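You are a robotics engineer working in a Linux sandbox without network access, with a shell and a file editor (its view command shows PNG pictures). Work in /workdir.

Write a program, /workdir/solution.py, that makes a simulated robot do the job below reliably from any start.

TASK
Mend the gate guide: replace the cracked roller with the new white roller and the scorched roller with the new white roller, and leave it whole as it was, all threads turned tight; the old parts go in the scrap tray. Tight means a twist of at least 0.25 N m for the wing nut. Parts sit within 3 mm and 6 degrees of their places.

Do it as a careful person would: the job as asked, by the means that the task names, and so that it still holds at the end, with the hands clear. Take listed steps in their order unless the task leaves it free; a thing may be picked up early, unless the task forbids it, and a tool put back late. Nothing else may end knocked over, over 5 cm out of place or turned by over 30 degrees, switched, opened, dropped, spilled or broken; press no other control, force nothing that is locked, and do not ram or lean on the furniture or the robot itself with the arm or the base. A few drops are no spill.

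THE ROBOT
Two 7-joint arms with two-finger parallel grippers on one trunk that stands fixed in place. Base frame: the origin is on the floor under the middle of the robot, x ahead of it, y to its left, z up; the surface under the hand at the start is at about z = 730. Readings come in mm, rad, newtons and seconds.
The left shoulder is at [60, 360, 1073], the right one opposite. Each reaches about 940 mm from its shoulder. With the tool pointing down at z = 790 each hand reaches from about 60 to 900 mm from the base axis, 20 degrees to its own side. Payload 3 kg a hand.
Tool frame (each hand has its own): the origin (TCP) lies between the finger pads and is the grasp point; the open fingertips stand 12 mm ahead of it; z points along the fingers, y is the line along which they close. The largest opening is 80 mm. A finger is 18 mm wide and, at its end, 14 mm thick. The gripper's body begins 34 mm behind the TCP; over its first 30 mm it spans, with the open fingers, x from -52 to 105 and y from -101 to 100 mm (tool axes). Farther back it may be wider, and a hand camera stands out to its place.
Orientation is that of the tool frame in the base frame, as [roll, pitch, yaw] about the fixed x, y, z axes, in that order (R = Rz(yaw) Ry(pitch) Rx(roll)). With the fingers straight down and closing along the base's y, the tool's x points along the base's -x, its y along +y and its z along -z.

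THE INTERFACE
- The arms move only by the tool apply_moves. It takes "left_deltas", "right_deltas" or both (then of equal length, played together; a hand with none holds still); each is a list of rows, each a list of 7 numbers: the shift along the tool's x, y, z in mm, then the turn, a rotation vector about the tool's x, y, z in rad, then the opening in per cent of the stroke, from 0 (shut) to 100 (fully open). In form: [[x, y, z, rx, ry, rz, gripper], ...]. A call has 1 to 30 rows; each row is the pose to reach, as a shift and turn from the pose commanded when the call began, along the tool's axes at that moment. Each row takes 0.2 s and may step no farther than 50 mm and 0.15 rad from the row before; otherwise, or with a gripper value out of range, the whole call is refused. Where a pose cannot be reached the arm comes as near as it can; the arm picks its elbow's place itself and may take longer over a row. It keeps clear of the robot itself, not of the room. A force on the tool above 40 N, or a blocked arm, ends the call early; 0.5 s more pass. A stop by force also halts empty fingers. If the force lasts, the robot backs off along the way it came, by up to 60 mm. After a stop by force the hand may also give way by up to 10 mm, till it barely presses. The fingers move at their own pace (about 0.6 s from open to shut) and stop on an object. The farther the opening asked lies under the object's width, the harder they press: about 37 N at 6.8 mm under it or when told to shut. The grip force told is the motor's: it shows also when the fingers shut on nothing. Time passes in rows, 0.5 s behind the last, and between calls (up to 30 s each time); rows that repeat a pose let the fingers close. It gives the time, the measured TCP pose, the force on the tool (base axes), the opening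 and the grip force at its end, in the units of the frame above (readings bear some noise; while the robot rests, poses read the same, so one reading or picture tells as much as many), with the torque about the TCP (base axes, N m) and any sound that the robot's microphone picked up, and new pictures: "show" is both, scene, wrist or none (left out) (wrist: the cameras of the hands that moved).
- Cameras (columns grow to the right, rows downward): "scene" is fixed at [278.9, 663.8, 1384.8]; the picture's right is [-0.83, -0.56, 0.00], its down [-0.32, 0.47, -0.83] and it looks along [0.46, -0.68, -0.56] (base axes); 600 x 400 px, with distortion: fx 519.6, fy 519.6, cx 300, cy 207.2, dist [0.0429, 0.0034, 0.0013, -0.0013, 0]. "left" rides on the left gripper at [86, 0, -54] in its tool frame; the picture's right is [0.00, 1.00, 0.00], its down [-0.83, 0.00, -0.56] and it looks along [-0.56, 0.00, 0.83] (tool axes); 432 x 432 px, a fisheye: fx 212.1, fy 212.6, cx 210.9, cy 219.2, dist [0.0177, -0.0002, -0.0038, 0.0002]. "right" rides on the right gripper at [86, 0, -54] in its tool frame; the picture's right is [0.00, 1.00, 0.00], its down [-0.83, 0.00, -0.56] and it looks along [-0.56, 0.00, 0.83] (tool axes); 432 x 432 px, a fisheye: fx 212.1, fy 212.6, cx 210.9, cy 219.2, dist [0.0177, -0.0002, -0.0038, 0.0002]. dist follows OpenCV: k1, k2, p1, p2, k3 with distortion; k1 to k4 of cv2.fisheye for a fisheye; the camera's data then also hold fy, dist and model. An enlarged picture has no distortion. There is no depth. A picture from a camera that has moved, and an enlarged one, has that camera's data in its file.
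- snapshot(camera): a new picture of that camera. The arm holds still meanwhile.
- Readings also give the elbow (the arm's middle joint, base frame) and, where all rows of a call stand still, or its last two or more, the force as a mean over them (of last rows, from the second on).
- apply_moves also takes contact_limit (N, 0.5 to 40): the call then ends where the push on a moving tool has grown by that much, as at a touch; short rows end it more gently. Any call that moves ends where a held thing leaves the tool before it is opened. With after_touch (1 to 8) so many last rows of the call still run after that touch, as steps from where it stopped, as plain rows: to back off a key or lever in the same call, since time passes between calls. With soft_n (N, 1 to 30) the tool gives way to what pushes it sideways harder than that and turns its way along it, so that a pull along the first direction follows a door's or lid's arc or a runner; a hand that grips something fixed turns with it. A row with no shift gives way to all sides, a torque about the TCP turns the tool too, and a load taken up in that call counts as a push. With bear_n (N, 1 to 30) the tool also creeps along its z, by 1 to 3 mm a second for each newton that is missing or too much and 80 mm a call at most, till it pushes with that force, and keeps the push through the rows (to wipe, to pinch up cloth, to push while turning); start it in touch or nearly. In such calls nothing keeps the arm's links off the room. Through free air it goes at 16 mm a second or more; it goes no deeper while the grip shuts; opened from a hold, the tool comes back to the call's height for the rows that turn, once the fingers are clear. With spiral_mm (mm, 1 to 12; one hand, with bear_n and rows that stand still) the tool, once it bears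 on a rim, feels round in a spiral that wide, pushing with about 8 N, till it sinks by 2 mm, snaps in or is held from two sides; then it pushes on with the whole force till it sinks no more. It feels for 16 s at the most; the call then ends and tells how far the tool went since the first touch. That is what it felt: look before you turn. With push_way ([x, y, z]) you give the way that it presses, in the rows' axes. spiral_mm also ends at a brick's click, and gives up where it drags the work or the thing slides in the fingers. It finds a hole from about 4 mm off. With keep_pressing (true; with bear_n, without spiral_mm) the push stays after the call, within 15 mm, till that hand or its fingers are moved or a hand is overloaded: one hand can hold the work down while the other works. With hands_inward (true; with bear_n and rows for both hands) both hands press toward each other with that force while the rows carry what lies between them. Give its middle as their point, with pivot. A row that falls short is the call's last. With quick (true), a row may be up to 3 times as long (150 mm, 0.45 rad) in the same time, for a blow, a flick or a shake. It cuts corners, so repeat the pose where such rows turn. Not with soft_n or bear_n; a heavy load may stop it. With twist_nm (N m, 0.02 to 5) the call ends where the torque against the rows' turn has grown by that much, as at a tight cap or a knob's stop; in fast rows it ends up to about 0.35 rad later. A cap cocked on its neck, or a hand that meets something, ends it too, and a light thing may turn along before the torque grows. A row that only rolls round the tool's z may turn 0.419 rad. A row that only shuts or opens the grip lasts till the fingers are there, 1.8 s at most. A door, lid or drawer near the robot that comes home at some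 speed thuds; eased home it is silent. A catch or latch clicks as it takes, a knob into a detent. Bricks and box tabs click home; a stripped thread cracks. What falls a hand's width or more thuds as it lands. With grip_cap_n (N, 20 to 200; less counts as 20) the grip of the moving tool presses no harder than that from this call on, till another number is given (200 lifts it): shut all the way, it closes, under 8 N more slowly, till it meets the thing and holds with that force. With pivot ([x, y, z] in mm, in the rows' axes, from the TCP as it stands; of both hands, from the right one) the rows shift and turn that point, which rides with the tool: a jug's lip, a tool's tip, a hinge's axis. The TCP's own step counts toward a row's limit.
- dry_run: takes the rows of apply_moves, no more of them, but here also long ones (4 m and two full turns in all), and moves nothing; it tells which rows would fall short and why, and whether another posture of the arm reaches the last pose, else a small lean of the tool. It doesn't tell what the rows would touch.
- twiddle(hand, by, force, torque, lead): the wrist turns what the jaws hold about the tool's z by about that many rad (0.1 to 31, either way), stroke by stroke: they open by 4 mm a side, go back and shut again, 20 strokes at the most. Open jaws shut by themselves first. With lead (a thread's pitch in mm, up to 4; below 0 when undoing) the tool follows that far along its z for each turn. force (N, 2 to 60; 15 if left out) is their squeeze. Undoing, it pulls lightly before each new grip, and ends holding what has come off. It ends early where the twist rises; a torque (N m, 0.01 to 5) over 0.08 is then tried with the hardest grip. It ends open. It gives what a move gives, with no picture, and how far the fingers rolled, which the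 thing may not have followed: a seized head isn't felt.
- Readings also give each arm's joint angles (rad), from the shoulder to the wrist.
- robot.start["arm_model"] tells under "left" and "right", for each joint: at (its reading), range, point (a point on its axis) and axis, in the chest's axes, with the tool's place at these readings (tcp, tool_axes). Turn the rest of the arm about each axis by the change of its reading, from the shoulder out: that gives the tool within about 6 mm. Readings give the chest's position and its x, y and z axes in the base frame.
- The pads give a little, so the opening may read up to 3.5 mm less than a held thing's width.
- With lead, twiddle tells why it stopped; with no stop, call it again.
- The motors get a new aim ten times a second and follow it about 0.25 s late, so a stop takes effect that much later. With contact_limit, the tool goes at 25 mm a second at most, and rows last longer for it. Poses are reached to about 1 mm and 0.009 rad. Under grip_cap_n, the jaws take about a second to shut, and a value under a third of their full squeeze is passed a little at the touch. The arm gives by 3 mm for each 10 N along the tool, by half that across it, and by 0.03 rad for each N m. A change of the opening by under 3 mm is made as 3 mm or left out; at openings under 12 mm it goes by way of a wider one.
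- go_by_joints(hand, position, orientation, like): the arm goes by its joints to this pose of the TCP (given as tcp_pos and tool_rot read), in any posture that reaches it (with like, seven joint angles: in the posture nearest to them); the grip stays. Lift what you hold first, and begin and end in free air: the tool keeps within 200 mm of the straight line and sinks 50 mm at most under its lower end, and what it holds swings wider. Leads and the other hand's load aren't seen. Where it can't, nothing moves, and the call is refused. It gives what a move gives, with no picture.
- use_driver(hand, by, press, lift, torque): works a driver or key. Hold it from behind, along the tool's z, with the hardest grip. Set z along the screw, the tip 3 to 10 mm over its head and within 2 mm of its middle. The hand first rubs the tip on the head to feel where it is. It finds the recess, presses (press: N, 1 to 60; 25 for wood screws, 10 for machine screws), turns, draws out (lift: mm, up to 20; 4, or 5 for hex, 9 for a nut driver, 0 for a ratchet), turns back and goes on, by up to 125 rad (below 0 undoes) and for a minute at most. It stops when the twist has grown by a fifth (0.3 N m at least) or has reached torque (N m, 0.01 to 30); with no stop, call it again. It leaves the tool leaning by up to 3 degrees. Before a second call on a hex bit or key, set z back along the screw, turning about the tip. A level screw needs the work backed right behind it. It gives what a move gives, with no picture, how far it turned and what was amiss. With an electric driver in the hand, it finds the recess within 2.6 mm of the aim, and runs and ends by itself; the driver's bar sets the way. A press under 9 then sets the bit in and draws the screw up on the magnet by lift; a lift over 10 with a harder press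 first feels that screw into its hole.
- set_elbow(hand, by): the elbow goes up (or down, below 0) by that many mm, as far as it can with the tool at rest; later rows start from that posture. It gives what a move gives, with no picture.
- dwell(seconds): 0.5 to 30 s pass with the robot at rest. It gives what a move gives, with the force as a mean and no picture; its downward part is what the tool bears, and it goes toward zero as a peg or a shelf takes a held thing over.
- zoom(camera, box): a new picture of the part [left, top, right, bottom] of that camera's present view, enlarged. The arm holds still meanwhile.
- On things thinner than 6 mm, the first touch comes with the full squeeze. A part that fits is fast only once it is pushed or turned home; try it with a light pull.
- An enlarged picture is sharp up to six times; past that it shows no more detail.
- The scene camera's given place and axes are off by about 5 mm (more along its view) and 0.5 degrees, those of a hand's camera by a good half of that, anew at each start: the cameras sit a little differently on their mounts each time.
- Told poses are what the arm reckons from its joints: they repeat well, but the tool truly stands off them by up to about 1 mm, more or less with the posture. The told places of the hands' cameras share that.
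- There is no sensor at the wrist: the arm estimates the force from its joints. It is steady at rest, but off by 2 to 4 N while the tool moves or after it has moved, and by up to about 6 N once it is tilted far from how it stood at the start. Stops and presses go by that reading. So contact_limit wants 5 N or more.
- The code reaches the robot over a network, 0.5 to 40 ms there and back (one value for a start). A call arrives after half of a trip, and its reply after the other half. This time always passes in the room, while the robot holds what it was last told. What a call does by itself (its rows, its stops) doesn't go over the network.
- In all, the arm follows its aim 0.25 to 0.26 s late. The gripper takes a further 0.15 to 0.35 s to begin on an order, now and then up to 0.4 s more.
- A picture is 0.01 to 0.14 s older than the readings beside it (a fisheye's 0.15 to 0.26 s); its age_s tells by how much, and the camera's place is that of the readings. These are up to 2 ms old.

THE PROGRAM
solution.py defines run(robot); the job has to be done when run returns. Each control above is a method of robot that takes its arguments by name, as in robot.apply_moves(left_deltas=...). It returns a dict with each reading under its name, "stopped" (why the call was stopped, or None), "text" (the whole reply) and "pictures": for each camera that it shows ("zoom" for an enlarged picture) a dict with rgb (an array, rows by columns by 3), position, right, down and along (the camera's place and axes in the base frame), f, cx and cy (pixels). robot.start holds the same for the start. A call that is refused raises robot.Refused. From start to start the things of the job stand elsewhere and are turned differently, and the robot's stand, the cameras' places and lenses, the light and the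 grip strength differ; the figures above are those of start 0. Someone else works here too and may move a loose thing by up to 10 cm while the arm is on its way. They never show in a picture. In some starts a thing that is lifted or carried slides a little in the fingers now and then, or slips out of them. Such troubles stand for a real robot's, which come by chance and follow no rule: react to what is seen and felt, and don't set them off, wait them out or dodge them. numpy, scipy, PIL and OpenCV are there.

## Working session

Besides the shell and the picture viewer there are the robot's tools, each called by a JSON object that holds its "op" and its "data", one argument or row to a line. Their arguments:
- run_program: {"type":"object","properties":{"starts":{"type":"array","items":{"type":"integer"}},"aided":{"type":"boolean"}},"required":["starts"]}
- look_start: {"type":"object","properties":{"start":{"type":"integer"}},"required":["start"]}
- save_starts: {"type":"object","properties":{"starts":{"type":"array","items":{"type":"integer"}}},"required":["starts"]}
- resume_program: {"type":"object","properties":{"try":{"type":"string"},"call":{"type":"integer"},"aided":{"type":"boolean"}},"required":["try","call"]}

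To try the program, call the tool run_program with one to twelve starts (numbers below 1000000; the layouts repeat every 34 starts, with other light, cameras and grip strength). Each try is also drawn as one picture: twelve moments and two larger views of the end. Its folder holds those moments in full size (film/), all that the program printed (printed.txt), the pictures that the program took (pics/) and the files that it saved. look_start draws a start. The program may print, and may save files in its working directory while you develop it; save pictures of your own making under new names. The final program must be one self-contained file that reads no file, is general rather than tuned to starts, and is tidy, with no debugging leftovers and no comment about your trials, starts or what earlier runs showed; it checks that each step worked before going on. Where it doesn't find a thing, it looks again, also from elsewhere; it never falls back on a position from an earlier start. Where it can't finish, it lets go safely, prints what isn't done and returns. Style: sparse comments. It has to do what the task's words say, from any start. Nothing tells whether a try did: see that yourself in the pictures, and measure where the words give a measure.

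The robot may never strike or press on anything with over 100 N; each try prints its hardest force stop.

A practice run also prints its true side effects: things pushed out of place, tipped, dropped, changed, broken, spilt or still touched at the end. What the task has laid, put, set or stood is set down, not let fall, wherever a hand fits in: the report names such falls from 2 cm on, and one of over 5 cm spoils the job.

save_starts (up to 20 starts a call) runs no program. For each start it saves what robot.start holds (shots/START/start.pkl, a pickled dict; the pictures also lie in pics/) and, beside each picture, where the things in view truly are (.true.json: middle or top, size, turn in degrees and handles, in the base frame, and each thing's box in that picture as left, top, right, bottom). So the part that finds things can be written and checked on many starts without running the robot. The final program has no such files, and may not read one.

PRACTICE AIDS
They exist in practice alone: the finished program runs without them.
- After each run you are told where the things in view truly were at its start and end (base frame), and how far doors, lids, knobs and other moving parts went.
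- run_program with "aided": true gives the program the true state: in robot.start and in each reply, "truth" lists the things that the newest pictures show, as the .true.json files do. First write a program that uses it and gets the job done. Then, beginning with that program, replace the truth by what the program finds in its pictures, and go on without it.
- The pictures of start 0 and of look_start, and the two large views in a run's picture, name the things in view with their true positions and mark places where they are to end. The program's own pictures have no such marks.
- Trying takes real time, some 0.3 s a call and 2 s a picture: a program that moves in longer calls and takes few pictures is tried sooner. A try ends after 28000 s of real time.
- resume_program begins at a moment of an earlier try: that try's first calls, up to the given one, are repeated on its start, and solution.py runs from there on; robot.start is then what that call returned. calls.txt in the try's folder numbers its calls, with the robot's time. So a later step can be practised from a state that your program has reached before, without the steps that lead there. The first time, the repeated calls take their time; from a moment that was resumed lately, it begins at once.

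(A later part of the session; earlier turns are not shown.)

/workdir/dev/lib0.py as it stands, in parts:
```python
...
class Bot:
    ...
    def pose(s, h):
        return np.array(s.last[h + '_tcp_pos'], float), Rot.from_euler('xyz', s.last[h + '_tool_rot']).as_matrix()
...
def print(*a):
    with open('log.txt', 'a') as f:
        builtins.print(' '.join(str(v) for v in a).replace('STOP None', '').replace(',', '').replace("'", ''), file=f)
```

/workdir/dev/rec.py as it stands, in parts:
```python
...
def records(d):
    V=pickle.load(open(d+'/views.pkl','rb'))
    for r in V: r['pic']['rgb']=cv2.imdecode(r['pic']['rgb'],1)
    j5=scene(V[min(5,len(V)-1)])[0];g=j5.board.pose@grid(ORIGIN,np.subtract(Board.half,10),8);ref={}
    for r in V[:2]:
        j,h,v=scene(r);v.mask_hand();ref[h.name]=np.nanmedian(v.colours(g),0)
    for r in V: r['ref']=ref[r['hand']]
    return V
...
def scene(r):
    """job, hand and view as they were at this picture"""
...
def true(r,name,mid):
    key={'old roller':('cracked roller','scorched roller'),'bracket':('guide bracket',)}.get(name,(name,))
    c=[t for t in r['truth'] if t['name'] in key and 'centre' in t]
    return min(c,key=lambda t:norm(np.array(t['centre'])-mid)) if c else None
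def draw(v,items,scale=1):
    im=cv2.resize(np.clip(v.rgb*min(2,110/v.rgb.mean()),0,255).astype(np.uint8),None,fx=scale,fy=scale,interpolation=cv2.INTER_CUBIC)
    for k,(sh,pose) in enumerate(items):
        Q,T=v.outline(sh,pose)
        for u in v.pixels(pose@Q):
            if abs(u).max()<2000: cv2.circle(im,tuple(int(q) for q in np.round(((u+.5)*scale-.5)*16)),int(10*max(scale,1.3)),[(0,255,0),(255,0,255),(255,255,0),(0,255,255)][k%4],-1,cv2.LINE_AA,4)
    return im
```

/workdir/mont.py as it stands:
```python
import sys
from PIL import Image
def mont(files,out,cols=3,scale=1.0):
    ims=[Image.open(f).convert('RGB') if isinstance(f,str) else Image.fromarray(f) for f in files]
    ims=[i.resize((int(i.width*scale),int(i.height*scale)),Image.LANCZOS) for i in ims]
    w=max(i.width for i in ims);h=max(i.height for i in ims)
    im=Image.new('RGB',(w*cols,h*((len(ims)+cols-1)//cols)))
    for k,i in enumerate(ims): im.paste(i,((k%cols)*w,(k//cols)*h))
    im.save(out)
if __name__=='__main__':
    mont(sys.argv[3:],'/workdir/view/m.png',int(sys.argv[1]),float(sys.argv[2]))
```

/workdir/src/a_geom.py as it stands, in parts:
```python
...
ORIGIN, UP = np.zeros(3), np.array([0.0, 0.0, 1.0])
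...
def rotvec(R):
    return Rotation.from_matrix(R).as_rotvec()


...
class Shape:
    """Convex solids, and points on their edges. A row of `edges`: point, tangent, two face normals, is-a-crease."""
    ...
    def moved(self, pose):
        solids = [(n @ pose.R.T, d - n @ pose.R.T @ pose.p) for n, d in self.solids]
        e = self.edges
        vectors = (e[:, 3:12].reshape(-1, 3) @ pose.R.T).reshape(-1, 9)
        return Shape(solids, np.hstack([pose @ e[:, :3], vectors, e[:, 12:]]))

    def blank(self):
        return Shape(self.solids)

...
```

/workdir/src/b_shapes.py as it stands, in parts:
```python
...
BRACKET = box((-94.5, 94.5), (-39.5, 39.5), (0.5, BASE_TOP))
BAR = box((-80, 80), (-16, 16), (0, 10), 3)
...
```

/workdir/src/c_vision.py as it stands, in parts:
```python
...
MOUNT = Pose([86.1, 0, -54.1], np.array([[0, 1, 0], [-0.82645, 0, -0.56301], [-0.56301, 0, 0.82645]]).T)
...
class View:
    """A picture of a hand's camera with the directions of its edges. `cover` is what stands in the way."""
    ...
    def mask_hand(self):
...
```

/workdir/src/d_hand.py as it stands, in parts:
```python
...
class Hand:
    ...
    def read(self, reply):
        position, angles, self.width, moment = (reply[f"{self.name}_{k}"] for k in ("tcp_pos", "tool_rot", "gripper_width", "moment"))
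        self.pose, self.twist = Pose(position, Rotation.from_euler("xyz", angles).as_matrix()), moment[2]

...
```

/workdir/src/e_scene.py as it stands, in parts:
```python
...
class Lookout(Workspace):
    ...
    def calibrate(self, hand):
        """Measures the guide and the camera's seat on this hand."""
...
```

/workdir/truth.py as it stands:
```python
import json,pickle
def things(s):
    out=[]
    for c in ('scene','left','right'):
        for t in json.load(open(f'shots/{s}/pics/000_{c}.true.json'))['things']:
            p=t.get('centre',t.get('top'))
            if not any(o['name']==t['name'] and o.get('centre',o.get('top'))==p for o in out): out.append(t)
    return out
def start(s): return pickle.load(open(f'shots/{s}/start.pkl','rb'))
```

View /workdir/view/m.png

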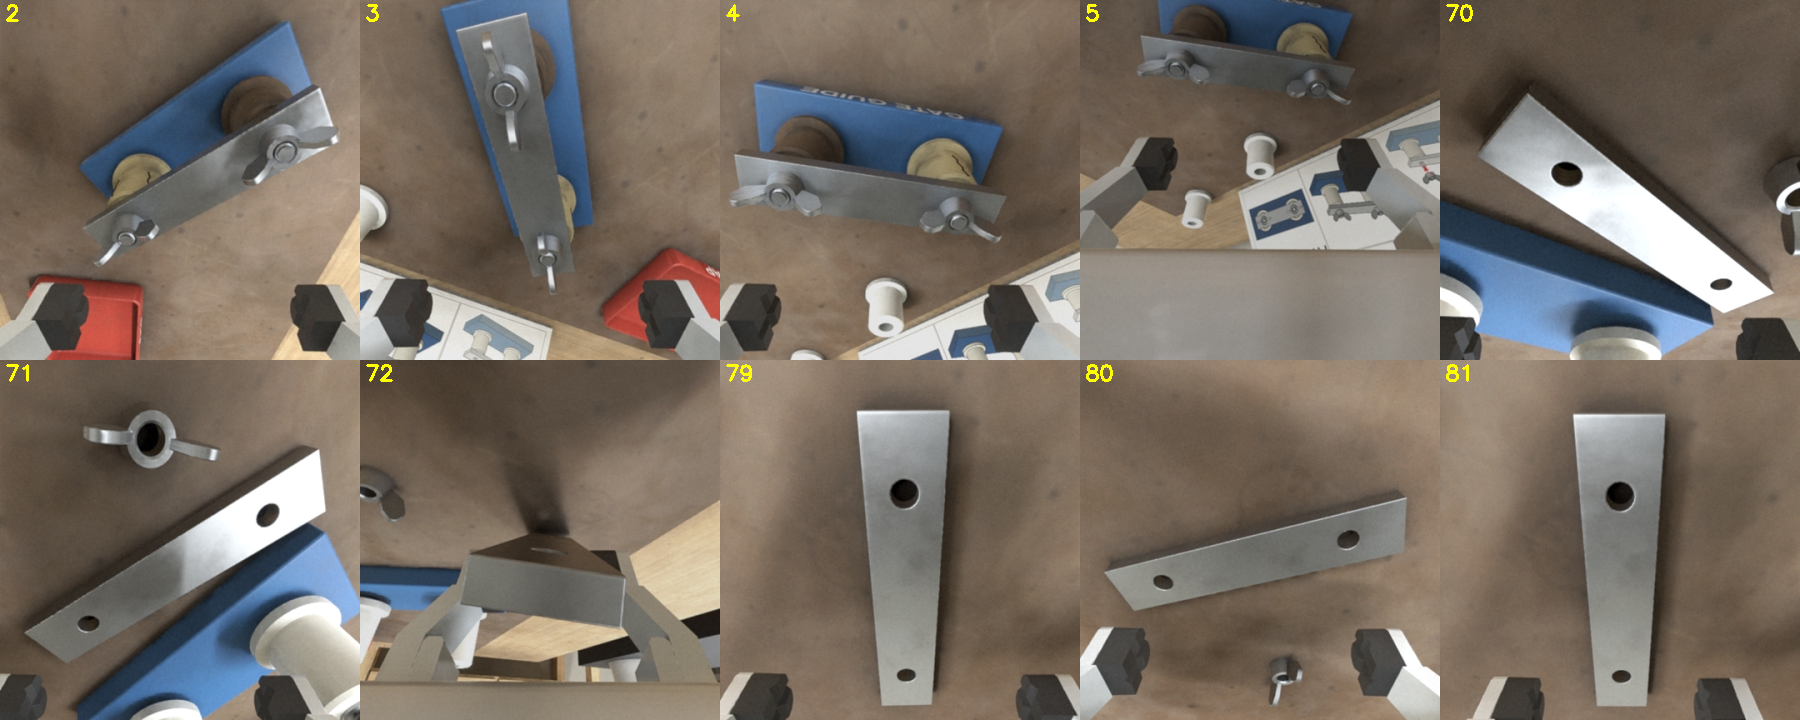

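```bash
cd /workdir && cat > dev/t5.py <<'E'
exec(open('/workdir/dev/rec.py').read())
V=records('runs/022_start32');ks=(2,3,4,5)
j,h,_=scene(V[ks[0]]);h.mount=MOUNT
vs=[View(h,V[k]['pic'],V[k]['width']) for k in ks]
for v in vs[:3]: v.mask_hand()
j.views_round=lambda *a:vs[:3];h.look=lambda *a:vs[3]
t=true(V[2],'bracket',j.bracket.middle);fm=fit_mount
def fit_mount(views,own,shape,pose):
    a=h.mount;r=fm(views,own,shape,pose);print(a.p-MOUNT.p,pose@(52*UP)-t['centre'],'->',round(r[0],2),r[1].p-MOUNT.p,np.degrees(rotvec(r[1].R@MOUNT.R.T)).round(2).tolist(),r[2]@(52*UP)-t['centre'],np.degrees(r[2].yaw).round(1))
    for i in range(2):
        q=fm(views,own,shape,r[2] if i==0 else q[2]);print('    again',round(q[0],2),q[1].p-MOUNT.p,np.degrees(rotvec(q[1].R@MOUNT.R.T)).round(2).tolist(),q[2]@(52*UP)-t['centre'])
    return r
j.calibrate(h)
guide = sum((part.shape.blank().moved(part.seat) for part in j.nuts + j.old), BRACKET + BAR.moved(j.bar.seat))
for v in vs: v.cover=Shape()
cv2.imwrite('view/m.png',np.hstack([draw(v,[(guide,j.bracket.pose)],1.4) for v in vs[:3]])[...,::-1])
E
python3 dev/t5.py; cat runs/0{19,20,22,25}*/log.txt | grep calib | awk '{print $7}' | sort | uniq -c | tr '\n' ' '
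```

```text
[-0.9  1.9 -3.1] [-1.9 -0.8 -2.5] -> 0.87 [-2.7  1.5 -2.2] [0.08, -0.62, 0.07] [-1.1 -1.1 -2.7] -138.5
    again 0.87 [-3.1  1.5 -2.1] [0.0, -0.48, 0.27] [-1.1 -1.1 -3. ]
    again 0.87 [-3.2  1.7 -2.1] [0.01, -0.46, 0.4] [-1.1 -1.1 -3. ]
[-1.3  1.9 -3.6] [-1.9 -0.8 -4.5] -> 0.87 [-3.   1.3 -2.1] [-0.0, -0.51, 0.17] [-1.1 -1.1 -3. ] -138.6
    again 0.87 [-3.2  1.6 -2.1] [0.0, -0.47, 0.33] [-1.1 -1.1 -3. ]
    again 0.87 [-3.2  1.8 -2.1] [0.02, -0.46, 0.44] [-1.1 -1.1 -3. ]
[-1.6  1.9 -4.1] [-2.9 -1.8 -4.5] -> 0.87 [-3.2  1.4 -2.1] [-0.0, -0.46, 0.24] [-1.1 -1.1 -3. ] -138.7
    again 0.87 [-3.2  1.7 -2.1] [0.01, -0.46, 0.39] [-1.1 -1.1 -3. ]
    again 0.87 [-3.2  1.9 -2.1] [0.02, -0.46, 0.48] [-1.2 -1.1 -3. ]
[-2.   1.9 -4.6] [-2.9 -1.8 -4.5] -> 0.8 [-2.   2.7 -2.9] [0.25, -0.46, 0.01] [-1.7 -0.3 -2.6] -138.5
    again 0.87 [-3.3  1.8 -2.3] [0.18, -0.44, 0.01] [-1.1 -1.  -2.6]
    again 0.87 [-3.5  1.6 -2.4] [0.16, -0.39, -0.03] [-1.1 -1.  -2.6]
[-2.3  1.9 -5.1] [-1.9 -0.8 -6.5] -> 0.77 [-2.8  2.7 -3.4] [0.17, 0.09, -0.02] [-2.  -1.  -5.4] -138.3
    again 0.87 [-3.3  1.5 -2.2] [0.02, -0.43, 0.25] [-1.1 -1.1 -3. ]
    again 0.87 [-3.2  1.7 -2.1] [0.01, -0.46, 0.39] [-1.1 -1.1 -3. ]
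      1 0.65       1 0.73       2 0.76       5 0.77       4 0.78       4 0.79      14 0.80       7 0.81       6 0.82      10 0.83       3 0.84       3 0.85       2 0.86       2 0.87 
```

View /workdir/view/m.png

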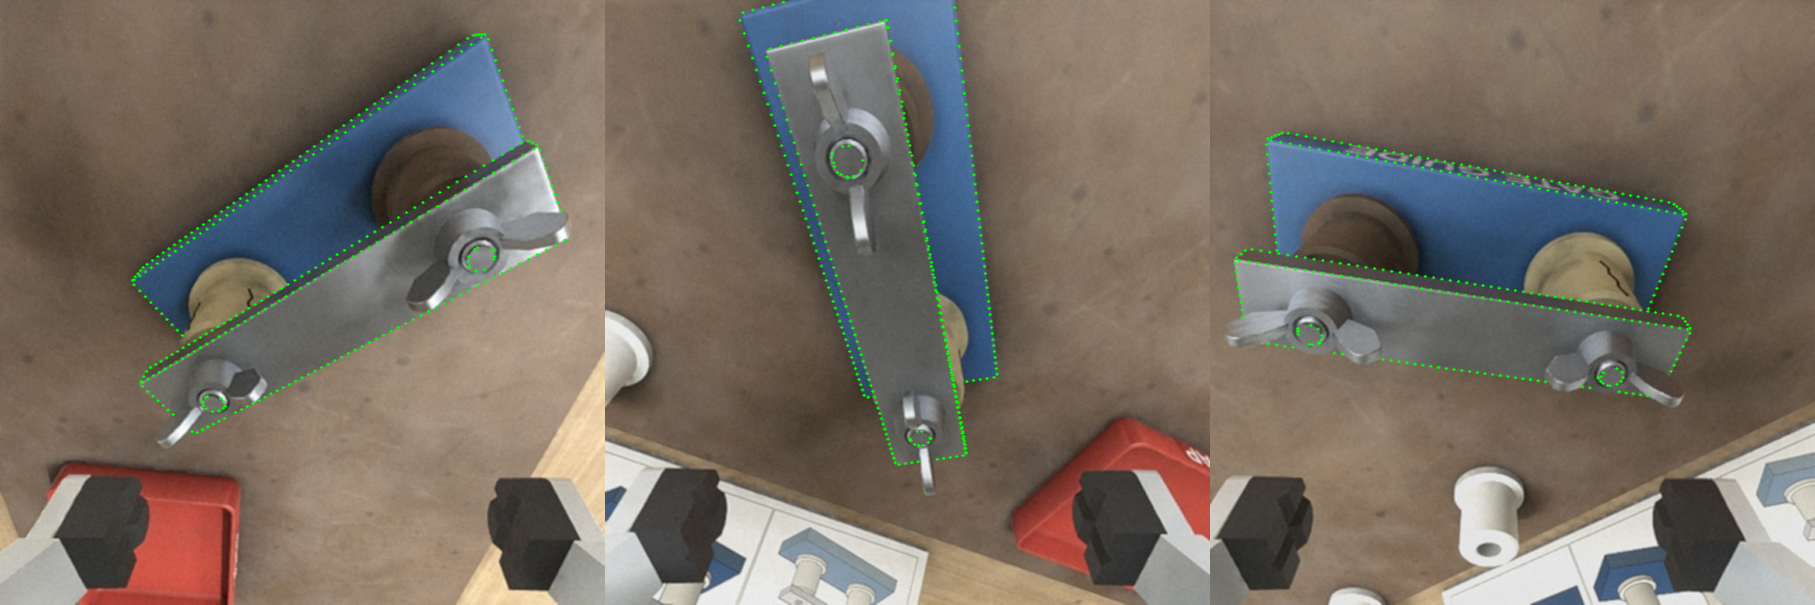

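```bash
cd /workdir && wc -l src/*.py && cat src/a_geom.py src/b_shapes.py
```

```text
  166 src/a_geom.py
  171 src/b_shapes.py
  206 src/c_vision.py
  168 src/d_hand.py
  456 src/e_scene.py
  294 src/f_job.py
 1461 total
"""Mends the gate guide: nuts off, bar off, old rollers to the tray, new rollers on, bar on, nuts tight.

Things are found by fitting their edges to the hand cameras' pictures. Lengths are in mm, angles in rad.
"""
from collections import namedtuple
from itertools import islice, product
from operator import itemgetter

import cv2
import numpy as np
from scipy.spatial import ConvexHull
from scipy.spatial.transform import Rotation

PI = np.pi
ORIGIN, UP = np.zeros(3), np.array([0.0, 0.0, 1.0])
DOWN = np.diag([-1.0, 1.0, -1.0])
first = itemgetter(0)


# ---------------------------------------------------------------- geometry

def rot(x=0.0, y=0.0, z=0.0):
    return cv2.Rodrigues(np.array([x, y, z], float))[0]


def rotvec(R):
    return Rotation.from_matrix(R).as_rotvec()


def wrap(angle, period=2 * PI):
    return (angle + period / 2) % period - period / 2


def norm(v):
    return np.linalg.norm(v, axis=-1)


def at_height(p, z):
    return np.array([p[0], p[1], z], float)


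def tool_axes(heading, pitch=0.0):
    """Fingers down with the camera behind them as seen along `heading`; `pitch` swings the fingertips forward."""
    return rot(z=heading) @ rot(y=-pitch) @ DOWN


def turns(count, span=2 * PI):
    return np.arange(count) * span / count


def around(reach, step):
    return np.arange(-(reach // step), reach // step + 1) * step


def grid(centre, reach, step, rise=0):
    axes = [around(r, step) for r in (*np.broadcast_to(reach, 2), rise)]
    return np.stack(np.meshgrid(*axes), -1).reshape(-1, 3) + np.asarray(centre, float)


def corners(boxes):
    return np.array([(x, y, z) for b in boxes for x in b[:, 0] for y in b[:, 1] for z in b[:, 2]])


class Pose:
    def __init__(self, p=ORIGIN, R=np.eye(3)):
        self.p, self.R = np.array(p, float), R

    def __matmul__(self, other):
        if isinstance(other, Pose):
            return Pose(self @ other.p, self.R @ other.R)
        return np.asarray(other) @ self.R.T + self.p

    def inv(self):
        return Pose(-self.R.T @ self.p, self.R.T)

    def shifted(self, by):
        return Pose(self.p + by, self.R)

    def raised(self, by):
        return self.shifted(by * UP)

    def turned(self, by):
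        return Pose(self.p, rot(z=by) @ self.R)

    @property
    def yaw(self):
        return np.arctan2(self.R[1, 0], self.R[0, 0])

    @property
    def tilt(self):
        return np.arccos(np.clip(self.R[2, 2], -1, 1))


class Shape:
    """Convex solids, and points on their edges. A row of `edges`: point, tangent, two face normals, is-a-crease."""

    def __init__(self, solids=(), edges=np.zeros((0, 13))):
        self.solids, self.edges = list(solids), edges

    def __add__(self, other):
        return Shape(self.solids + other.solids, np.vstack([self.edges, other.edges]))

    @property
    def points(self):
        return self.edges[:, :3]

    def moved(self, pose):
        solids = [(n @ pose.R.T, d - n @ pose.R.T @ pose.p) for n, d in self.solids]
        e = self.edges
        vectors = (e[:, 3:12].reshape(-1, 3) @ pose.R.T).reshape(-1, 9)
        return Shape(solids, np.hstack([pose @ e[:, :3], vectors, e[:, 12:]]))

    def blank(self):
        return Shape(self.solids)

    def hides(self, points, eye):
        hidden = np.zeros(len(points), bool)
        for n, d in self.solids:
            a, b = points @ n.T + d + 0.03, n @ eye + d + 0.03
            cut = a / np.where(a == b, 1e-9, a - b)
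            enter = np.where(a > b, cut, 0).max(1, initial=0)
            leave = np.where(a < b, cut, 1).min(1, initial=1)
            hidden |= enter < leave
        return hidden

    def outline(self, eye, most=None):
        e = self.edges
        to_eye = eye - e[:, :3]
        a, b = (to_eye * e[:, 6:9]).sum(1) > 0, (to_eye * e[:, 9:12]).sum(1) > 0
        e = e[(a != b) | (a & b & (e[:, 12] > 0))]
        if most and len(e) > most:
            e = e[np.linspace(0, len(e) - 1, most).astype(int)]
        e = e[~self.hides(e[:, :3], eye)]
        return e[:, :3], e[:, 3:6]


def hull(points, spacing=3.0, crease=0.9):
    points = np.array(points, float)
    h = ConvexHull(points)
    edges, due = [], 0.5
    for i, neighbours in enumerate(h.neighbors):
        for k, j in enumerate(neighbours):
            n, m = h.equations[i, :3], h.equations[j, :3]
            if j > i and n @ m < 0.9999:
                a, b = points[np.delete(h.simplices[i], k)]
                count, due = divmod(due + norm(b - a) / spacing, 1)
                edges += [[*(a + (b - a) * (s + 0.5) / count), *((b - a) / norm(b - a)), *n, *m, n @ m < np.cos(crease)]
                          for s in range(int(count))]
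    planes = np.unique(h.equations.round(5), axis=0)
    return Shape([(planes[:, :3], planes[:, 3])], np.array(edges).reshape(-1, 13))


def box(x, y, z, spacing=4.0):
    return hull([(a, b, c) for a in x for b in y for c in z], spacing)


def lathe(profile, spacing=2.5, sides=28):
    angles = np.arange(sides) * 2 * PI / sides
    return hull([(r * np.cos(a), r * np.sin(a), z) for r, z in profile for a in angles], spacing)


def ring(radius, z, facing=1, x=0.0, spacing=2.0):
    angles = np.arange(0, 2 * PI, spacing / radius)
    return Shape([], np.array([[x + radius * np.cos(a), radius * np.sin(a), z, -np.sin(a), np.cos(a), 0,
                                0, 0, facing, 0, 0, facing, 1] for a in angles]))


# ---------------------------------------------------------------- the things, each with its origin under its middle

BOARD_TOP, BOARD_THICK = 742.0, 12.0
POST_X = (-52.0, 52.0)
BASE_TOP, ROLLER_SEAT, BAR_SEAT, NUT_SEAT, STUD_TOP = 20.7, 26.0, 80.0, 90.0, 104.0
THREAD_PITCH, THREAD_LENGTH = 1.5, 9.3
TRAY_FLOOR = 4.0

BOARD = box((-200, 200), (-430, 430), (-BOARD_THICK, 0), 12)
TRAY = hull([(a * x, b * y, z) for a in (-1, 1) for b in (-1, 1) for x, y, z in ((82, 62, 0), (84, 64, 28))], 6)
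BRACKET = box((-94.5, 94.5), (-39.5, 39.5), (0.5, BASE_TOP))
BAR = box((-80, 80), (-16, 16), (0, 10), 3)
for post_x in POST_X:
    BAR += ring(5.8, 10, x=post_x, spacing=1.2)
    for piece in ([(12, 22), (12, 25.5)], [(8, 26), (8, 79), (6.8, 80)], [(4.7, 80), (4.7, 102), (3.9, STUD_TOP)]):
        BRACKET += lathe(piece).moved(Pose([post_x, 0, 0]))
ROLLER = lathe([(26, 0), (26, 6), (20, 8)]) + lathe([(20, 8), (20, 50), (18, 52)]) + ring(8.9, 52) + ring(8.9, 0, -1)
WING = [(9.5, 3.8), (19.8, 8.3), (24.4, 17.8), (23.8, 20.3), (22.3, 22.8), (20.5, 23.9), (18.6, 24), (16.9, 23.5),
        (12, 19.7), (7.3, 12)]
NUT = lathe([(11, 0), (9, 12)], 1.3) + ring(5.7, 12, spacing=1.0) + ring(5.7, 0, -1, spacing=1.0)
for wing_side in (-1, 1):
    NUT += hull([(wing_side * x, y, z) for x, z in WING for y in (-1.7, 1.7)], 1.6, 1.3)


def fingers(opening):
    pad = box((-9, 9), (0, 9.8), (-6.2, 8.9), 1.2) + box((-9, 9), (9.8, 14.5), (-6.2, 8.9), 1.2)
    link = hull([(x, y, z) for x in (-9.2, 9.2) for y, z in ((8, -6.3), (15, -6.3), (15, -23), (27, -23), (15, -35), (27, -35))])
    finger = (pad + link.blank()).moved(Pose([0, opening / 2, 0]))
    return finger + finger.moved(Pose(R=rot(z=PI))) + box((-22, 22), (-102, 102), (-90, -33)).blank()


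BODY_BOXES = np.array([[(-24, -101, -60), (24, 101, -34)], [(-34, -103, -100), (34, 103, -52)],
                       [(-53, -45, -100), (0, 45, -45)], [(68, -20, -100), (108, 20, -42)],
                       [(-62, -62, -260), (62, 62, -100)]], float)
BODY_CORNERS = corners(BODY_BOXES)


def hand_boxes(opening):
    """Lower and upper corners of the fingers, the gripper's body, its camera and the wrist, in the tool's frame."""
    y = opening / 2
    return np.vstack([[[(-9, y, -8), (9, y + 15, 12)], [(-9, -y - 15, -8), (9, -y, 12)],
                       [(-10, y + 8, -34), (10, y + 27, -10)], [(-10, -y - 27, -34), (10, -y - 8, -10)]], BODY_BOXES])


# Blue against red, as a logarithm and counted from the board's colour.
RED, BROWN, GREY, BLUE = (-9, -0.35), (-0.25, 0.1), (0.11, 0.55), (0.7, 9)


def shows(colour, tints):
    coolness = tints[..., 2] - tints[..., 0]
    return (colour[0] < coolness) & (coolness < colour[1])


class Thing:
    """`period` is the turn after which it looks the same; `rests` and `leans` are the (roll, pitch) it may lie at."""
    shape, half, height, period = None, (0, 0), 0.0, PI
    colour, grain, least_score = GREY, 2.0, 0.5
    rests, leans, holes = [(0, 0)], [], []

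    def __init__(self, name, pose):
        self.name, self.pose = name, pose

    @property
    def middle(self):
        return self.pose @ (self.height / 2 * UP)

    @property
    def points(self):
        return self.pose @ self.shape.points

    @property
    def radius(self):
        return float(np.hypot(self.half[0], self.height / 2))

    @property
    def toppled(self):
        return self.pose.tilt > 0.3

    def gap_to(self, points):
        """Level distance from its footprint."""
        if self.toppled or not self.period:
            return norm(points[..., :2] - self.middle[:2]) - (self.radius if self.toppled else self.half[0])
        over = np.abs((self.pose.inv() @ points)[..., :2]) - self.half
        return norm(np.maximum(over, 0)) + np.minimum(over.max(-1), 0)

    def surface(self, points):
        """Height of its upper side at these points, 0 beside it."""
        return (self.gap_to(points) < 0) * (self.middle[2] + self.height / 2)

    def postures(self, tilts):
        spans = [(roll, pitch, 2 * PI if roll % PI or pitch % PI else self.period) for roll, pitch in tilts]
        return [Pose(R=rot(z=yaw) @ rot(y=pitch) @ rot(x=roll)) @ Pose(-self.height / 2 * UP)
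                for roll, pitch, span in spans for yaw in turns(max(1, round(span * self.radius / 5.5)), span)]


class Board(Thing):
    shape, half = BOARD, (200, 430)


class Bracket(Thing):
    shape, half, height, colour, grain, least_score = BRACKET, (95, 40), STUD_TOP, BLUE, 1.0, 0.55

    def surface(self, points):
        return (self.gap_to(points) < 0) * (self.pose.p[2] + BASE_TOP)


class Tray(Thing):
    shape, half, height, colour, grain = TRAY, (84, 64), 28.0, RED, 2.5

    def surface(self, points):
        gap = self.gap_to(points)
        return (gap < 0) * (self.pose.p[2] + np.where(gap < -3, TRAY_FLOOR, self.height))


Hold = namedtuple("Hold", "kind tool width doubt")


class Part(Thing):
    """`seat` is its place in the bracket's frame. It is properly pinched along y at the first of its `grips`."""
    grips, width = [], 0.0

    def __init__(self, name, pose, seat=None):
        super().__init__(name, pose)
        self.seat = seat

    def proper_holds(self):
        for heading in [] if self.toppled else turns(2 if self.period else 24):
            for pitch in (0, 0.07, 0.14, 0.21, 0.28, 0.35, 0.45, 0.55, 0.62, -0.2, -0.4, -0.6, -0.8, -1.0):
                tool = self.pose @ Pose(self.grips[0], tool_axes(heading, pitch))
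                yield Hold((pitch, heading * self.period), tool, self.width, 0)

    def rough_holds(self):
        """Level pinches from all sides, good enough to fetch it out of a corner or to stand it up."""
        facing, points = np.arctan2(*self.pose.R[1::-1, 2 if self.toppled else 0]), self.points
        for index, grip in enumerate(self.pose @ self.grips):
            for turn in turns(24):
                frame = Pose(grip, rot(z=facing + turn))
                x, y, _ = (frame.inv() @ points).T
                low, high = np.percentile(y[np.abs(x) < 9], [0, 100])
                for pitch in around(1.1, 0.12) if high - low < 66 else []:
                    tool = frame @ Pose([0, (low + high) / 2, 0], tool_axes(0, pitch))
                    yield Hold((index, turn, pitch), tool, high - low, 8 + 12 * abs(np.sin(2 * turn)))


class Roller(Part):
    shape, half, height, period, least_score = ROLLER, (26, 26), 52.0, 0, 0.42
    rests = [(0, 0), (0, PI), (0, 1.71)]
    leans = [(0, pitch) for pitch in np.arange(0.2, 3.0, 0.22)]
    holes = [ORIGIN]
    grips, width = np.outer([49.5, 32, 20], UP), 39.5


class OldRoller(Roller):
    colour = BROWN


class Bar(Part):
    shape, half, height, least_score = BAR, (80, 16), 10.0, 0.6
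    rests = [(0, 0), (0.8, 0), (PI / 2, 0)]
    leans = [(roll, pitch) for roll in around(1.3, 0.4) for pitch in (0, 0.12, 0.25, 0.45)]
    holes = [np.array([x, 0, 0]) for x in POST_X]
    grips, width = np.array([(0, 0, 13), (0, 0, 5), (-30, 0, 5), (30, 0, 5)]), 31.8


class Nut(Part):
    shape, half, height, least_score = NUT, (25, 11), 24.0, 0.45
    rests = [(0, 0), (2.09, 0), (1.75, -0.18), (1.75, 0.18)]
    leans = [(roll, pitch) for roll in turns(9, PI) for pitch in around(1.2, 0.37)]
    holes = [ORIGIN]
    grips, width = np.outer([14, 17.8, 8], UP), 19.5
```

```bash
cd /workdir && cat src/c_vision.py src/d_hand.py
```

```text
# ---------------------------------------------------------------- pictures

MOUNT = Pose([86.1, 0, -54.1], np.array([[0, 1, 0], [-0.82645, 0, -0.56301], [-0.56301, 0, 0.82645]]).T)


def sample(image, uv):
    flat = uv.reshape(-1, uv.shape[-2], 2).astype(np.float32)
    return cv2.remap(image, flat, None, cv2.INTER_LINEAR).reshape(*uv.shape[:-1], -1)


def project(lens, points):
    """Pixels of points that are given in the camera's frame."""
    xy, z = points[..., :2], points[..., 2:]
    if lens.get("model") == "fisheye":
        r = np.maximum(norm(xy)[..., None], 1e-9)
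        angle = np.arctan2(r, z)
        flat = xy / r * angle * np.polyval([*lens["dist"][::-1], 1], np.minimum(angle, 1.5) ** 2)
    else:
        flat = xy / np.maximum(z, 1e-3)
    return flat * [lens["f"], lens.get("fy", lens["f"])] + [lens["cx"], lens["cy"]]


class View:
    """A picture of a hand's camera with the directions of its edges. `cover` is what stands in the way."""

    def __init__(self, hand, picture, opening):
        self.hand, self.lens, self.opening = hand, picture, opening
        axes = np.array([picture["right"], picture["down"], picture["along"]]).T
        self.tool = Pose(picture["position"], Rotation.from_matrix(axes).as_matrix()) @ MOUNT.inv()
        self.rgb = np.asarray(picture["rgb"], np.float32)
        smooth = cv2.GaussianBlur(self.rgb, (0, 0), 1.0)
        level = cv2.GaussianBlur(self.rgb, (0, 0), 4.0) + 15
        mix = np.float32([[0.33, 0.33, 0.33], [1.2, 0, -1.2], [-0.6, 1.2, -0.6]]).T
        self.gx, self.gy = (cv2.Sobel(smooth, -1, a, 1 - a, scale=0.125) / level @ mix for a in (1, 0))
        xx, yy, xy = (self.gx ** 2).sum(2), (self.gy ** 2).sum(2), (self.gx * self.gy).sum(2)
        self.noise = max(0.008, 2.5 * float(np.sqrt(np.percentile((xx + yy)[level[..., 0] > 25], 40))))
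        self.field = np.dstack([xx - yy, 2 * xy, xx + yy]) / (xx + yy + self.noise ** 2)[..., None]
        self.clear = np.zeros(self.rgb.shape[:2], np.float32)
        self.clear[3:-3, 3:-3] = 1
        self.blurred, self.cover = {}, Shape()

    @property
    def camera(self):
        return self.tool @ self.hand.mount

    def pixels(self, points):
        return project(self.lens, self.camera.inv() @ points)

    def mask_hand(self):
        y = self.opening / 2
        pieces = [[(x, s * (y + b), z) for x in (-10, 10) for b, z in outline] for s in (-1, 1)
                  for outline in (((-1, 10), (15.5, 10), (-1, -7), (15.5, -7)), ((7, -6), (16, -6), (29, -23), (12, -40), (29, -40)))]
        pieces += [[(x, b, z) for x, z in ((-22, -32), (24, -32), (40, -100)) for b in (a, a + 26)] for a in range(-104, 104, 26)]
        for piece in pieces:
            uv = np.clip(self.pixels(self.tool @ np.array(piece)), -5000, 5000).astype(np.int32)
            cv2.fillConvexPoly(self.clear, cv2.convexHull(uv), 0)
        if self.lens.get("model") == "fisheye":
            v, u = np.indices(self.clear.shape)
            self.clear[np.hypot(u - self.lens["cx"], v - self.lens["cy"]) > 1.08 * self.lens["f"]] = 0

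    def colours(self, points):
        """Logarithm of the colour at each point; NaN where it isn't in view."""
        uv = np.clip(self.pixels(points), -9999, 9999)
        hidden = self.cover.hides(points.reshape(-1, 3), self.camera.p).reshape(*points.shape[:-1], 1)
        return np.where(hidden | (sample(self.clear, uv) < 0.9), np.nan, np.log(sample(self.rgb, uv) + 8))

    def tints(self, points):
        return self.colours(points) - self.hand.board_colour

    def oddness(self, spots, colour, known):
        """How much of this colour shows round each spot that the known points don't account for."""
        tints = np.log(cv2.GaussianBlur(self.rgb, (0, 0), 1.0) + 8) - self.hand.board_colour
        explained = np.zeros(self.clear.shape, np.uint8)
        for paint in {RED, BLUE} - {colour}:
            explained |= cv2.dilate(shows(paint, tints).astype(np.uint8), np.ones((5, 5)))
        for u, v in np.clip(self.pixels(known), -99, 9999):
            cv2.circle(explained, (round(u), round(v)), 6 if colour is BROWN else 4, 1, -1)
        odd = self.clear * (explained == 0) * shows(colour, tints)
        if colour is BROWN:
            odd *= self.field[..., 2] > 0.55
        return sample(cv2.GaussianBlur(odd, (0, 0), 7), np.clip(self.pixels(spots), -99, 9999))[:, 0]

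    def directions(self, blur):
        blur = round(2 * np.log2(max(blur, 0.7)))
        if blur not in self.blurred:
            f = cv2.GaussianBlur(self.field * self.clear[..., None], (0, 0), 2 ** (blur / 2))
            self.blurred[blur] = np.dstack([f[..., :2] / (0.75 * f[..., 2:] + 0.25), self.clear])
        return self.blurred[blur]

    def trace(self, points, tangents):
        """Pixels and unit normals of edge points that are given in the camera's frame."""
        uv = project(self.lens, points)
        along = project(self.lens, points + 0.2 * tangents) - uv
        along /= norm(along)[..., None] + 1e-9
        return np.clip(uv, -9999, 9999), along[..., ::-1] * [1, -1]

    def agreement(self, points, tangents, blur=0.7):
        """How well the picture's edges run along these (base frame): about 0 for clutter, up to 1."""
        back = self.camera.inv()
        uv, n = self.trace(back @ points, tangents @ back.R.T)
        f = sample(self.directions(blur), uv)
        match = (n[..., 0] ** 2 - n[..., 1] ** 2) * f[..., 0] + 2 * n[..., 0] * n[..., 1] * f[..., 1]
        return (match * f[..., 2]).sum(-1) / np.maximum(f[..., 2].sum(-1), max(30, 0.5 * uv.shape[-2]))

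    def outline(self, shape, pose, most=None):
        eye = self.camera.p
        points, tangents = shape.outline(pose.inv() @ eye, most)
        seen = ~self.cover.hides(pose @ points, eye)
        return points[seen], tangents[seen]

    def score(self, shape, pose):
        points, tangents = self.outline(shape, pose)
        return float(self.agreement(pose @ points, tangents @ pose.R.T)) if len(points) > 8 else 0.0

    def nearest_edges(self, uv, normals, reach):
        """For each point the offset of the likeliest edge along its normal, and a weight for it."""
        steps = np.arange(-np.ceil(reach) - 1, np.ceil(reach) + 1.1, 0.5)
        lines = uv[:, None] + steps[:, None] * normals[:, None]
        gx, gy = sample(self.gx, lines), sample(self.gy, lines)
        nx, ny = normals[:, :1, None], normals[:, 1:, None]
        strength = norm(gx * nx + gy * ny)
        clean = np.maximum(strength - 1.5 * norm(gy * nx - gx * ny), 0) * sample(self.clear, lines)[..., 0]
        left, mid, right = strength[:, :-2], strength[:, 1:-1], strength[:, 2:]
        worth = (clean / (clean + 2 * self.noise))[:, 1:-1] * ((mid >= left) & (mid > right) & (mid > 0.7 * self.noise))
        best = np.arange(len(uv)), (worth * np.exp(-(steps[1:-1] / reach) ** 2)).argmax(1)
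        between = 0.25 * (right[best] - left[best]) / np.maximum(2 * mid[best] - left[best] - right[best], 1e-9)
        return steps[1:-1][best[1]] + np.clip(between, -0.25, 0.25), worth[best]


def fit_edges(terms, spread, step):
    """Parameters x, expected within `spread` of zero, that lay the shapes' edges on the pictures' edges.

    A term is (view, shape, place); place(x) is the shape's pose in the camera's frame.
    """
    spread = np.maximum(spread, 1e-6)
    x = np.zeros(len(spread))
    for reach in step * np.array([1.4, 0.9, 0.55, 0.3, 0.3]):
        rows, gaps, weights, widths = [], [], [], []
        for view, shape, place in terms:
            pose = place(x)
            points, tangents = view.outline(shape, view.camera @ pose)
            if not len(points):
                continue
            uv, normals = view.trace(pose @ points, tangents @ pose.R.T)
            width = max(2.0, reach * view.lens["f"] / np.median(norm(pose @ points)))
            gap, weight = view.nearest_edges(uv, normals, width)
            moved = [project(view.lens, place(x + nudge) @ points) - uv for nudge in np.diag(spread * 1e-3)]
            rows.append((np.array(moved) * normals).sum(-1).T * 1e3)
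            gaps.append(gap)
            weights.append(weight)
            widths.append(np.full(len(gap), 0.4 * width))
        if not rows:
            break
        J, gap, weight, width = np.vstack(rows), np.hstack(gaps), np.hstack(weights), np.hstack(widths)
        change = np.zeros(len(x))
        for _ in range(5):
            w = 0.5 * weight / (1 + ((gap - J @ change) / width) ** 2) ** 2
            change = np.linalg.solve(J.T * w @ J + np.eye(len(x)), J.T @ (w * gap) - x / spread)
        x = x + change * spread
    return x


def nudged(pose, x):
    """The pose shifted by x[:3] and turned about its own origin by x[3:], in the parent's axes."""
    return Pose(pose.p + x[:3], rot(*x[3:]) @ pose.R)


def search(views, shape, postures, spots, step, keep=3, settle=lambda posture, spots: spots):
    """The likeliest poses of a shape, out of each posture shifted to each spot."""
    tiles, tile_of = np.unique(np.round((spots - spots.mean(0)) / max(50, 25 * step)), axis=0, return_inverse=True)
    found = []
    for tile in range(len(tiles)):
        for posture in postures:
            here = settle(posture, spots[tile_of.ravel() == tile])
            centre, scores = here.mean(0), [np.zeros(len(here))]
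            for view in views:
                points, tangents = view.outline(shape, posture.shifted(centre), 110)
                if len(points) > 8:
                    blur = 0.45 * step * view.lens["f"] / norm(centre + posture.p - view.camera.p)
                    scores.append(view.agreement(posture @ points + here[:, None], tangents @ posture.R.T, blur))
            total = np.max(scores, 0) + np.sum(scores, 0)
            found.append((total.max(), posture.shifted(here[total.argmax()])))
    return [pose for _, pose in sorted(found, key=first, reverse=True)[:keep]]


def best_fit(views, shape, poses, spread, step):
    """Refines each pose and gives the best as (score, pose)."""
    fits = []
    for pose in poses:
        terms = [(view, shape, lambda x, back=view.camera.inv(): back @ nudged(pose, x)) for view in views]
        fitted = nudged(pose, fit_edges(terms, spread, step))
        fits.append((np.mean([view.score(shape, fitted) for view in views]), fitted))
    return max(fits, key=first)


def fit_mount(views, own, shape, pose):
    """Fits the camera's seat on its hand along with a shape's pose, as (score, seat, pose). `own` shows the fingers."""
    hand = own.hand
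    for step in (2, 1.2):
        seat = hand.mount
        terms = [(v, shape, lambda x, v=v: (v.tool @ nudged(seat, x[:6])).inv() @ nudged(pose, x[6:])) for v in views]
        terms.append((own, fingers(own.opening), lambda x: nudged(seat, x[:6]).inv()))
        x = fit_edges(terms, [1, 1, 1, 0.004, 0.004, 0.004, 2, 2, 1, 0, 0, 0.02], step)
        hand.mount, pose = nudged(seat, x[:6]), nudged(pose, x[6:])
    return np.mean([view.score(shape, pose) for view in views]), hand.mount, pose

# ---------------------------------------------------------------- the hands

WRIST_BACK, WRIST_ASIDE, EASY_STRETCH, FULL_STRETCH = 207.0, 88.0, 698.0, 709.0
STROKE, ZOOM_FIELD = 80.0, 1.3


class Trouble(Exception):
    pass


class Slipped(Trouble):
    pass


class Stuck(Trouble):
    pass


class Hand:
    def __init__(self, robot, name):
        self.robot, self.name, self.mount = robot, name, MOUNT
        start = robot.start
        self.shoulder = np.add(start["chest position"], start["arm_model"][name]["point"][0])
        self.side = np.sign(self.shoulder[1])
        self.lens = start["pictures"][name]
        self.home = Pose([420, 460 * self.side, 970], DOWN)
        self.read(start)
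        self.aim, self.opening, self.settled = self.pose, self.width, True
        self.load, self.load_pose, self.floor, self.board_colour = None, None, BOARD_TOP, None

    def read(self, reply):
        position, angles, self.width, moment = (reply[f"{self.name}_{k}"] for k in ("tcp_pos", "tool_rot", "gripper_width", "moment"))
        self.pose, self.twist = Pose(position, Rotation.from_euler("xyz", angles).as_matrix()), moment[2]

    def bearing(self, p):
        return np.arctan2(p[1] - self.shoulder[1], p[0] - self.shoulder[0])

    def stretch(self, tool):
        """The least distance from shoulder to wrist that this pose needs."""
        reach = tool.p - WRIST_BACK * tool.R[:, 2] - self.shoulder
        along = reach @ tool.R[:, 2]
        return np.hypot(along, np.sqrt(max(reach @ reach - along ** 2, 0)) - WRIST_ASIDE)

    def lean_into_reach(self, tool, pivot, limit=FULL_STRETCH):
        """The pose leant about the pivot toward the shoulder no more than the arm needs, and that angle."""
        bearing = self.bearing(pivot)
        for angle in np.arange(0, 0.4, 0.01):
            R = rot(angle * np.sin(bearing), -angle * np.cos(bearing))
            leant = Pose(pivot + R @ (tool.p - pivot), R @ tool.R)
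            if self.stretch(leant) <= limit:
                break
        return leant, angle

    def attitude(self, tool):
        """Lean (two numbers) and heading, the latter counted on from the middle of the last joint's range."""
        axis = np.cross(-UP, tool.R[:, 2])
        lean = axis / max(norm(axis), 1e-9) * np.arctan2(norm(axis), -tool.R[2, 2])
        middle = self.bearing(tool.p) - self.side * PI / 4
        return np.array([*lean[:2], middle + wrap(Pose(R=rot(*lean).T @ tool.R @ DOWN).yaw - middle)])

    def heading(self, tool):
        return self.attitude(tool)[2] - self.bearing(tool.p)

    def line(self, start, goal, step=42.0):
        """Waypoints that start and end gently."""
        a, b = self.attitude(start), self.attitude(goal)
        rows = max(norm(goal.p - start.p) / step, norm(b - a) / 0.135)
        if rows < 1e-3:
            return []
        pace = np.array([0.4] + [1] * int(np.ceil(max(rows - 1.2, 0))) + [0.6, 0.2] if step > 10 else [1] * int(np.ceil(rows)))
        way = []
        for t in np.cumsum(pace) / pace.sum():
            x, y, heading = a + (b - a) * t
            way.append((Pose(start.p + (goal.p - start.p) * t, rot(x, y) @ tool_axes(heading)), self.opening))
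        return way

    def rows(self, way):
        """As many of the waypoints as fit into one call."""
        back, rows, last = self.aim.inv(), [], np.zeros(3)
        for pose, opening in way[:30]:
            step = back @ pose
            turn = rotvec(step.R)
            turn = min(turn, turn * (1 - 2 * PI / max(norm(turn), 1e-9)), key=lambda v: norm(v - last))
            if rows and norm(turn - last) > 0.148 and norm(turn[:2]) > 1e-6:
                break
            rows.append([float(v) for v in (*step.p, *turn, np.clip(100 * opening / STROKE, 0, 100))])
            last = turn
        return rows

    def send(self, rows, **options):
        reply = self.robot.apply_moves(**{self.name + "_deltas": rows}, **options)
        self.read(reply)
        return reply["stopped"]

    def play(self, way, **options):
        """Runs (pose, opening) waypoints; False if the robot stopped on the way."""
        while way:
            rows = self.rows(way)
            stopped = self.send(rows, **options)
            (self.aim, self.opening), way, self.settled = way[len(rows) - 1], way[len(rows):], False
            error = self.aim.inv() @ self.pose
            if norm(rotvec(error.R)) > 0.04 or stopped and "line" not in stopped:
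                self.aim = self.pose
            elif norm(error.p) > 4 or stopped:
                self.aim = Pose(self.pose.p, self.aim.R)
            if self.load and stopped:
                self.send(self.rows([(self.aim, 0)] * 4))
            if self.load and self.width < 1.5:
                raise Slipped(f"the {self.load.name} slipped out of the fingers")
            if stopped:
                return False
        return True

    def move(self, *goals, step=42.0, settle=False, **options):
        way = [w for a, b in zip((self.aim, *goals), goals) for w in self.line(a, b, step)]
        done = self.play(way + way[-1:] * (3 if settle else 0), **options)
        self.settled = self.settled or bool(settle and done and way)
        return done

    def lower(self, goal, pause_at, touch=7):
        """Straight down till a touch, with the arm's lag taken out on the way. Gives the distance left."""
        if self.move(Pose(at_height(goal.p, self.aim.p[2]), goal.R), goal.raised(pause_at), step=5, contact_limit=8):
            self.aim = Pose(self.pose.p, self.aim.R)
            way = self.line(Pose(at_height(goal.p, self.aim.p[2]), goal.R), goal, 2.6 if pause_at < 25 else 4)
            self.play(way + way[-1:], contact_limit=touch)
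        return max(self.pose.p[2] - goal.p[2], norm((self.pose.p - goal.p)[:2]) - 1.5)

    def feel_for_hole(self, goal):
        self.play([(self.aim, self.opening)] * 3, bear_n=7, spiral_mm=4, push_way=(-UP @ self.aim.R).tolist())
        self.aim = Pose(self.pose.p, self.aim.R)
        return self.pose.p[2] - goal.p[2]

    def grip(self, opening):
        self.play([(self.aim, opening)] * 2)

    def roll(self, by, climb=0.0, step=0.41):
        """Waypoints that turn the tool about its own axis, counter-clockwise as seen from above."""
        count = max(1, int(np.ceil(abs(by) / step)))
        return [(Pose(self.aim.p - t * climb * self.aim.R[:, 2], self.aim.R @ rot(z=-t * by)), self.opening)
                for t in np.arange(1, count + 1) / count]

    def look(self, points=None, margin=0.0):
        """An enlarged picture of the points and a margin round them, or else the whole fisheye picture."""
        if not self.settled:
            self.play([(self.aim, self.opening)] * 2)
            self.settled = True
        if points is not None:
            local = (self.pose @ self.mount).inv() @ np.atleast_2d(points)
            depth = np.maximum(local[:, 2:], 20)
            flat, border = local[:, :2] / depth, margin * norm(local)[:, None] / depth ** 2
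            low, high = np.clip([(flat - border).min(0), (flat + border).max(0)], -ZOOM_FIELD, ZOOM_FIELD)
            half = max(0.17, (high - low).max() / 2)
            if half < 1.1:
                centre = np.clip((low + high) / 2, half - ZOOM_FIELD, ZOOM_FIELD - half)
                uv = np.sort(project(self.lens, grid([*centre, 1], half, half)[[0, 2, 6, 8]]), 0)
                reply = self.robot.zoom(camera=self.name, box=[int(v) for v in (*uv[1], *(uv[2] + 1))])
                return View(self, reply["pictures"]["zoom"], self.width)
        return View(self, self.robot.snapshot(camera=self.name)["pictures"][self.name], self.width)

    def find_own_fingers(self):
        """First estimate of how the camera sits on its mount."""
        shape = fingers(self.width)
        view = self.look(self.pose @ shape.points, 12)
        poses = search([view], shape, [view.tool], grid(ORIGIN, 11, 1.5, 12), 1.5)
        self.mount = best_fit([view], shape, poses, [3, 3, 3, 0, 0, 0], 1.3)[1].inv() @ view.camera
        return view
```

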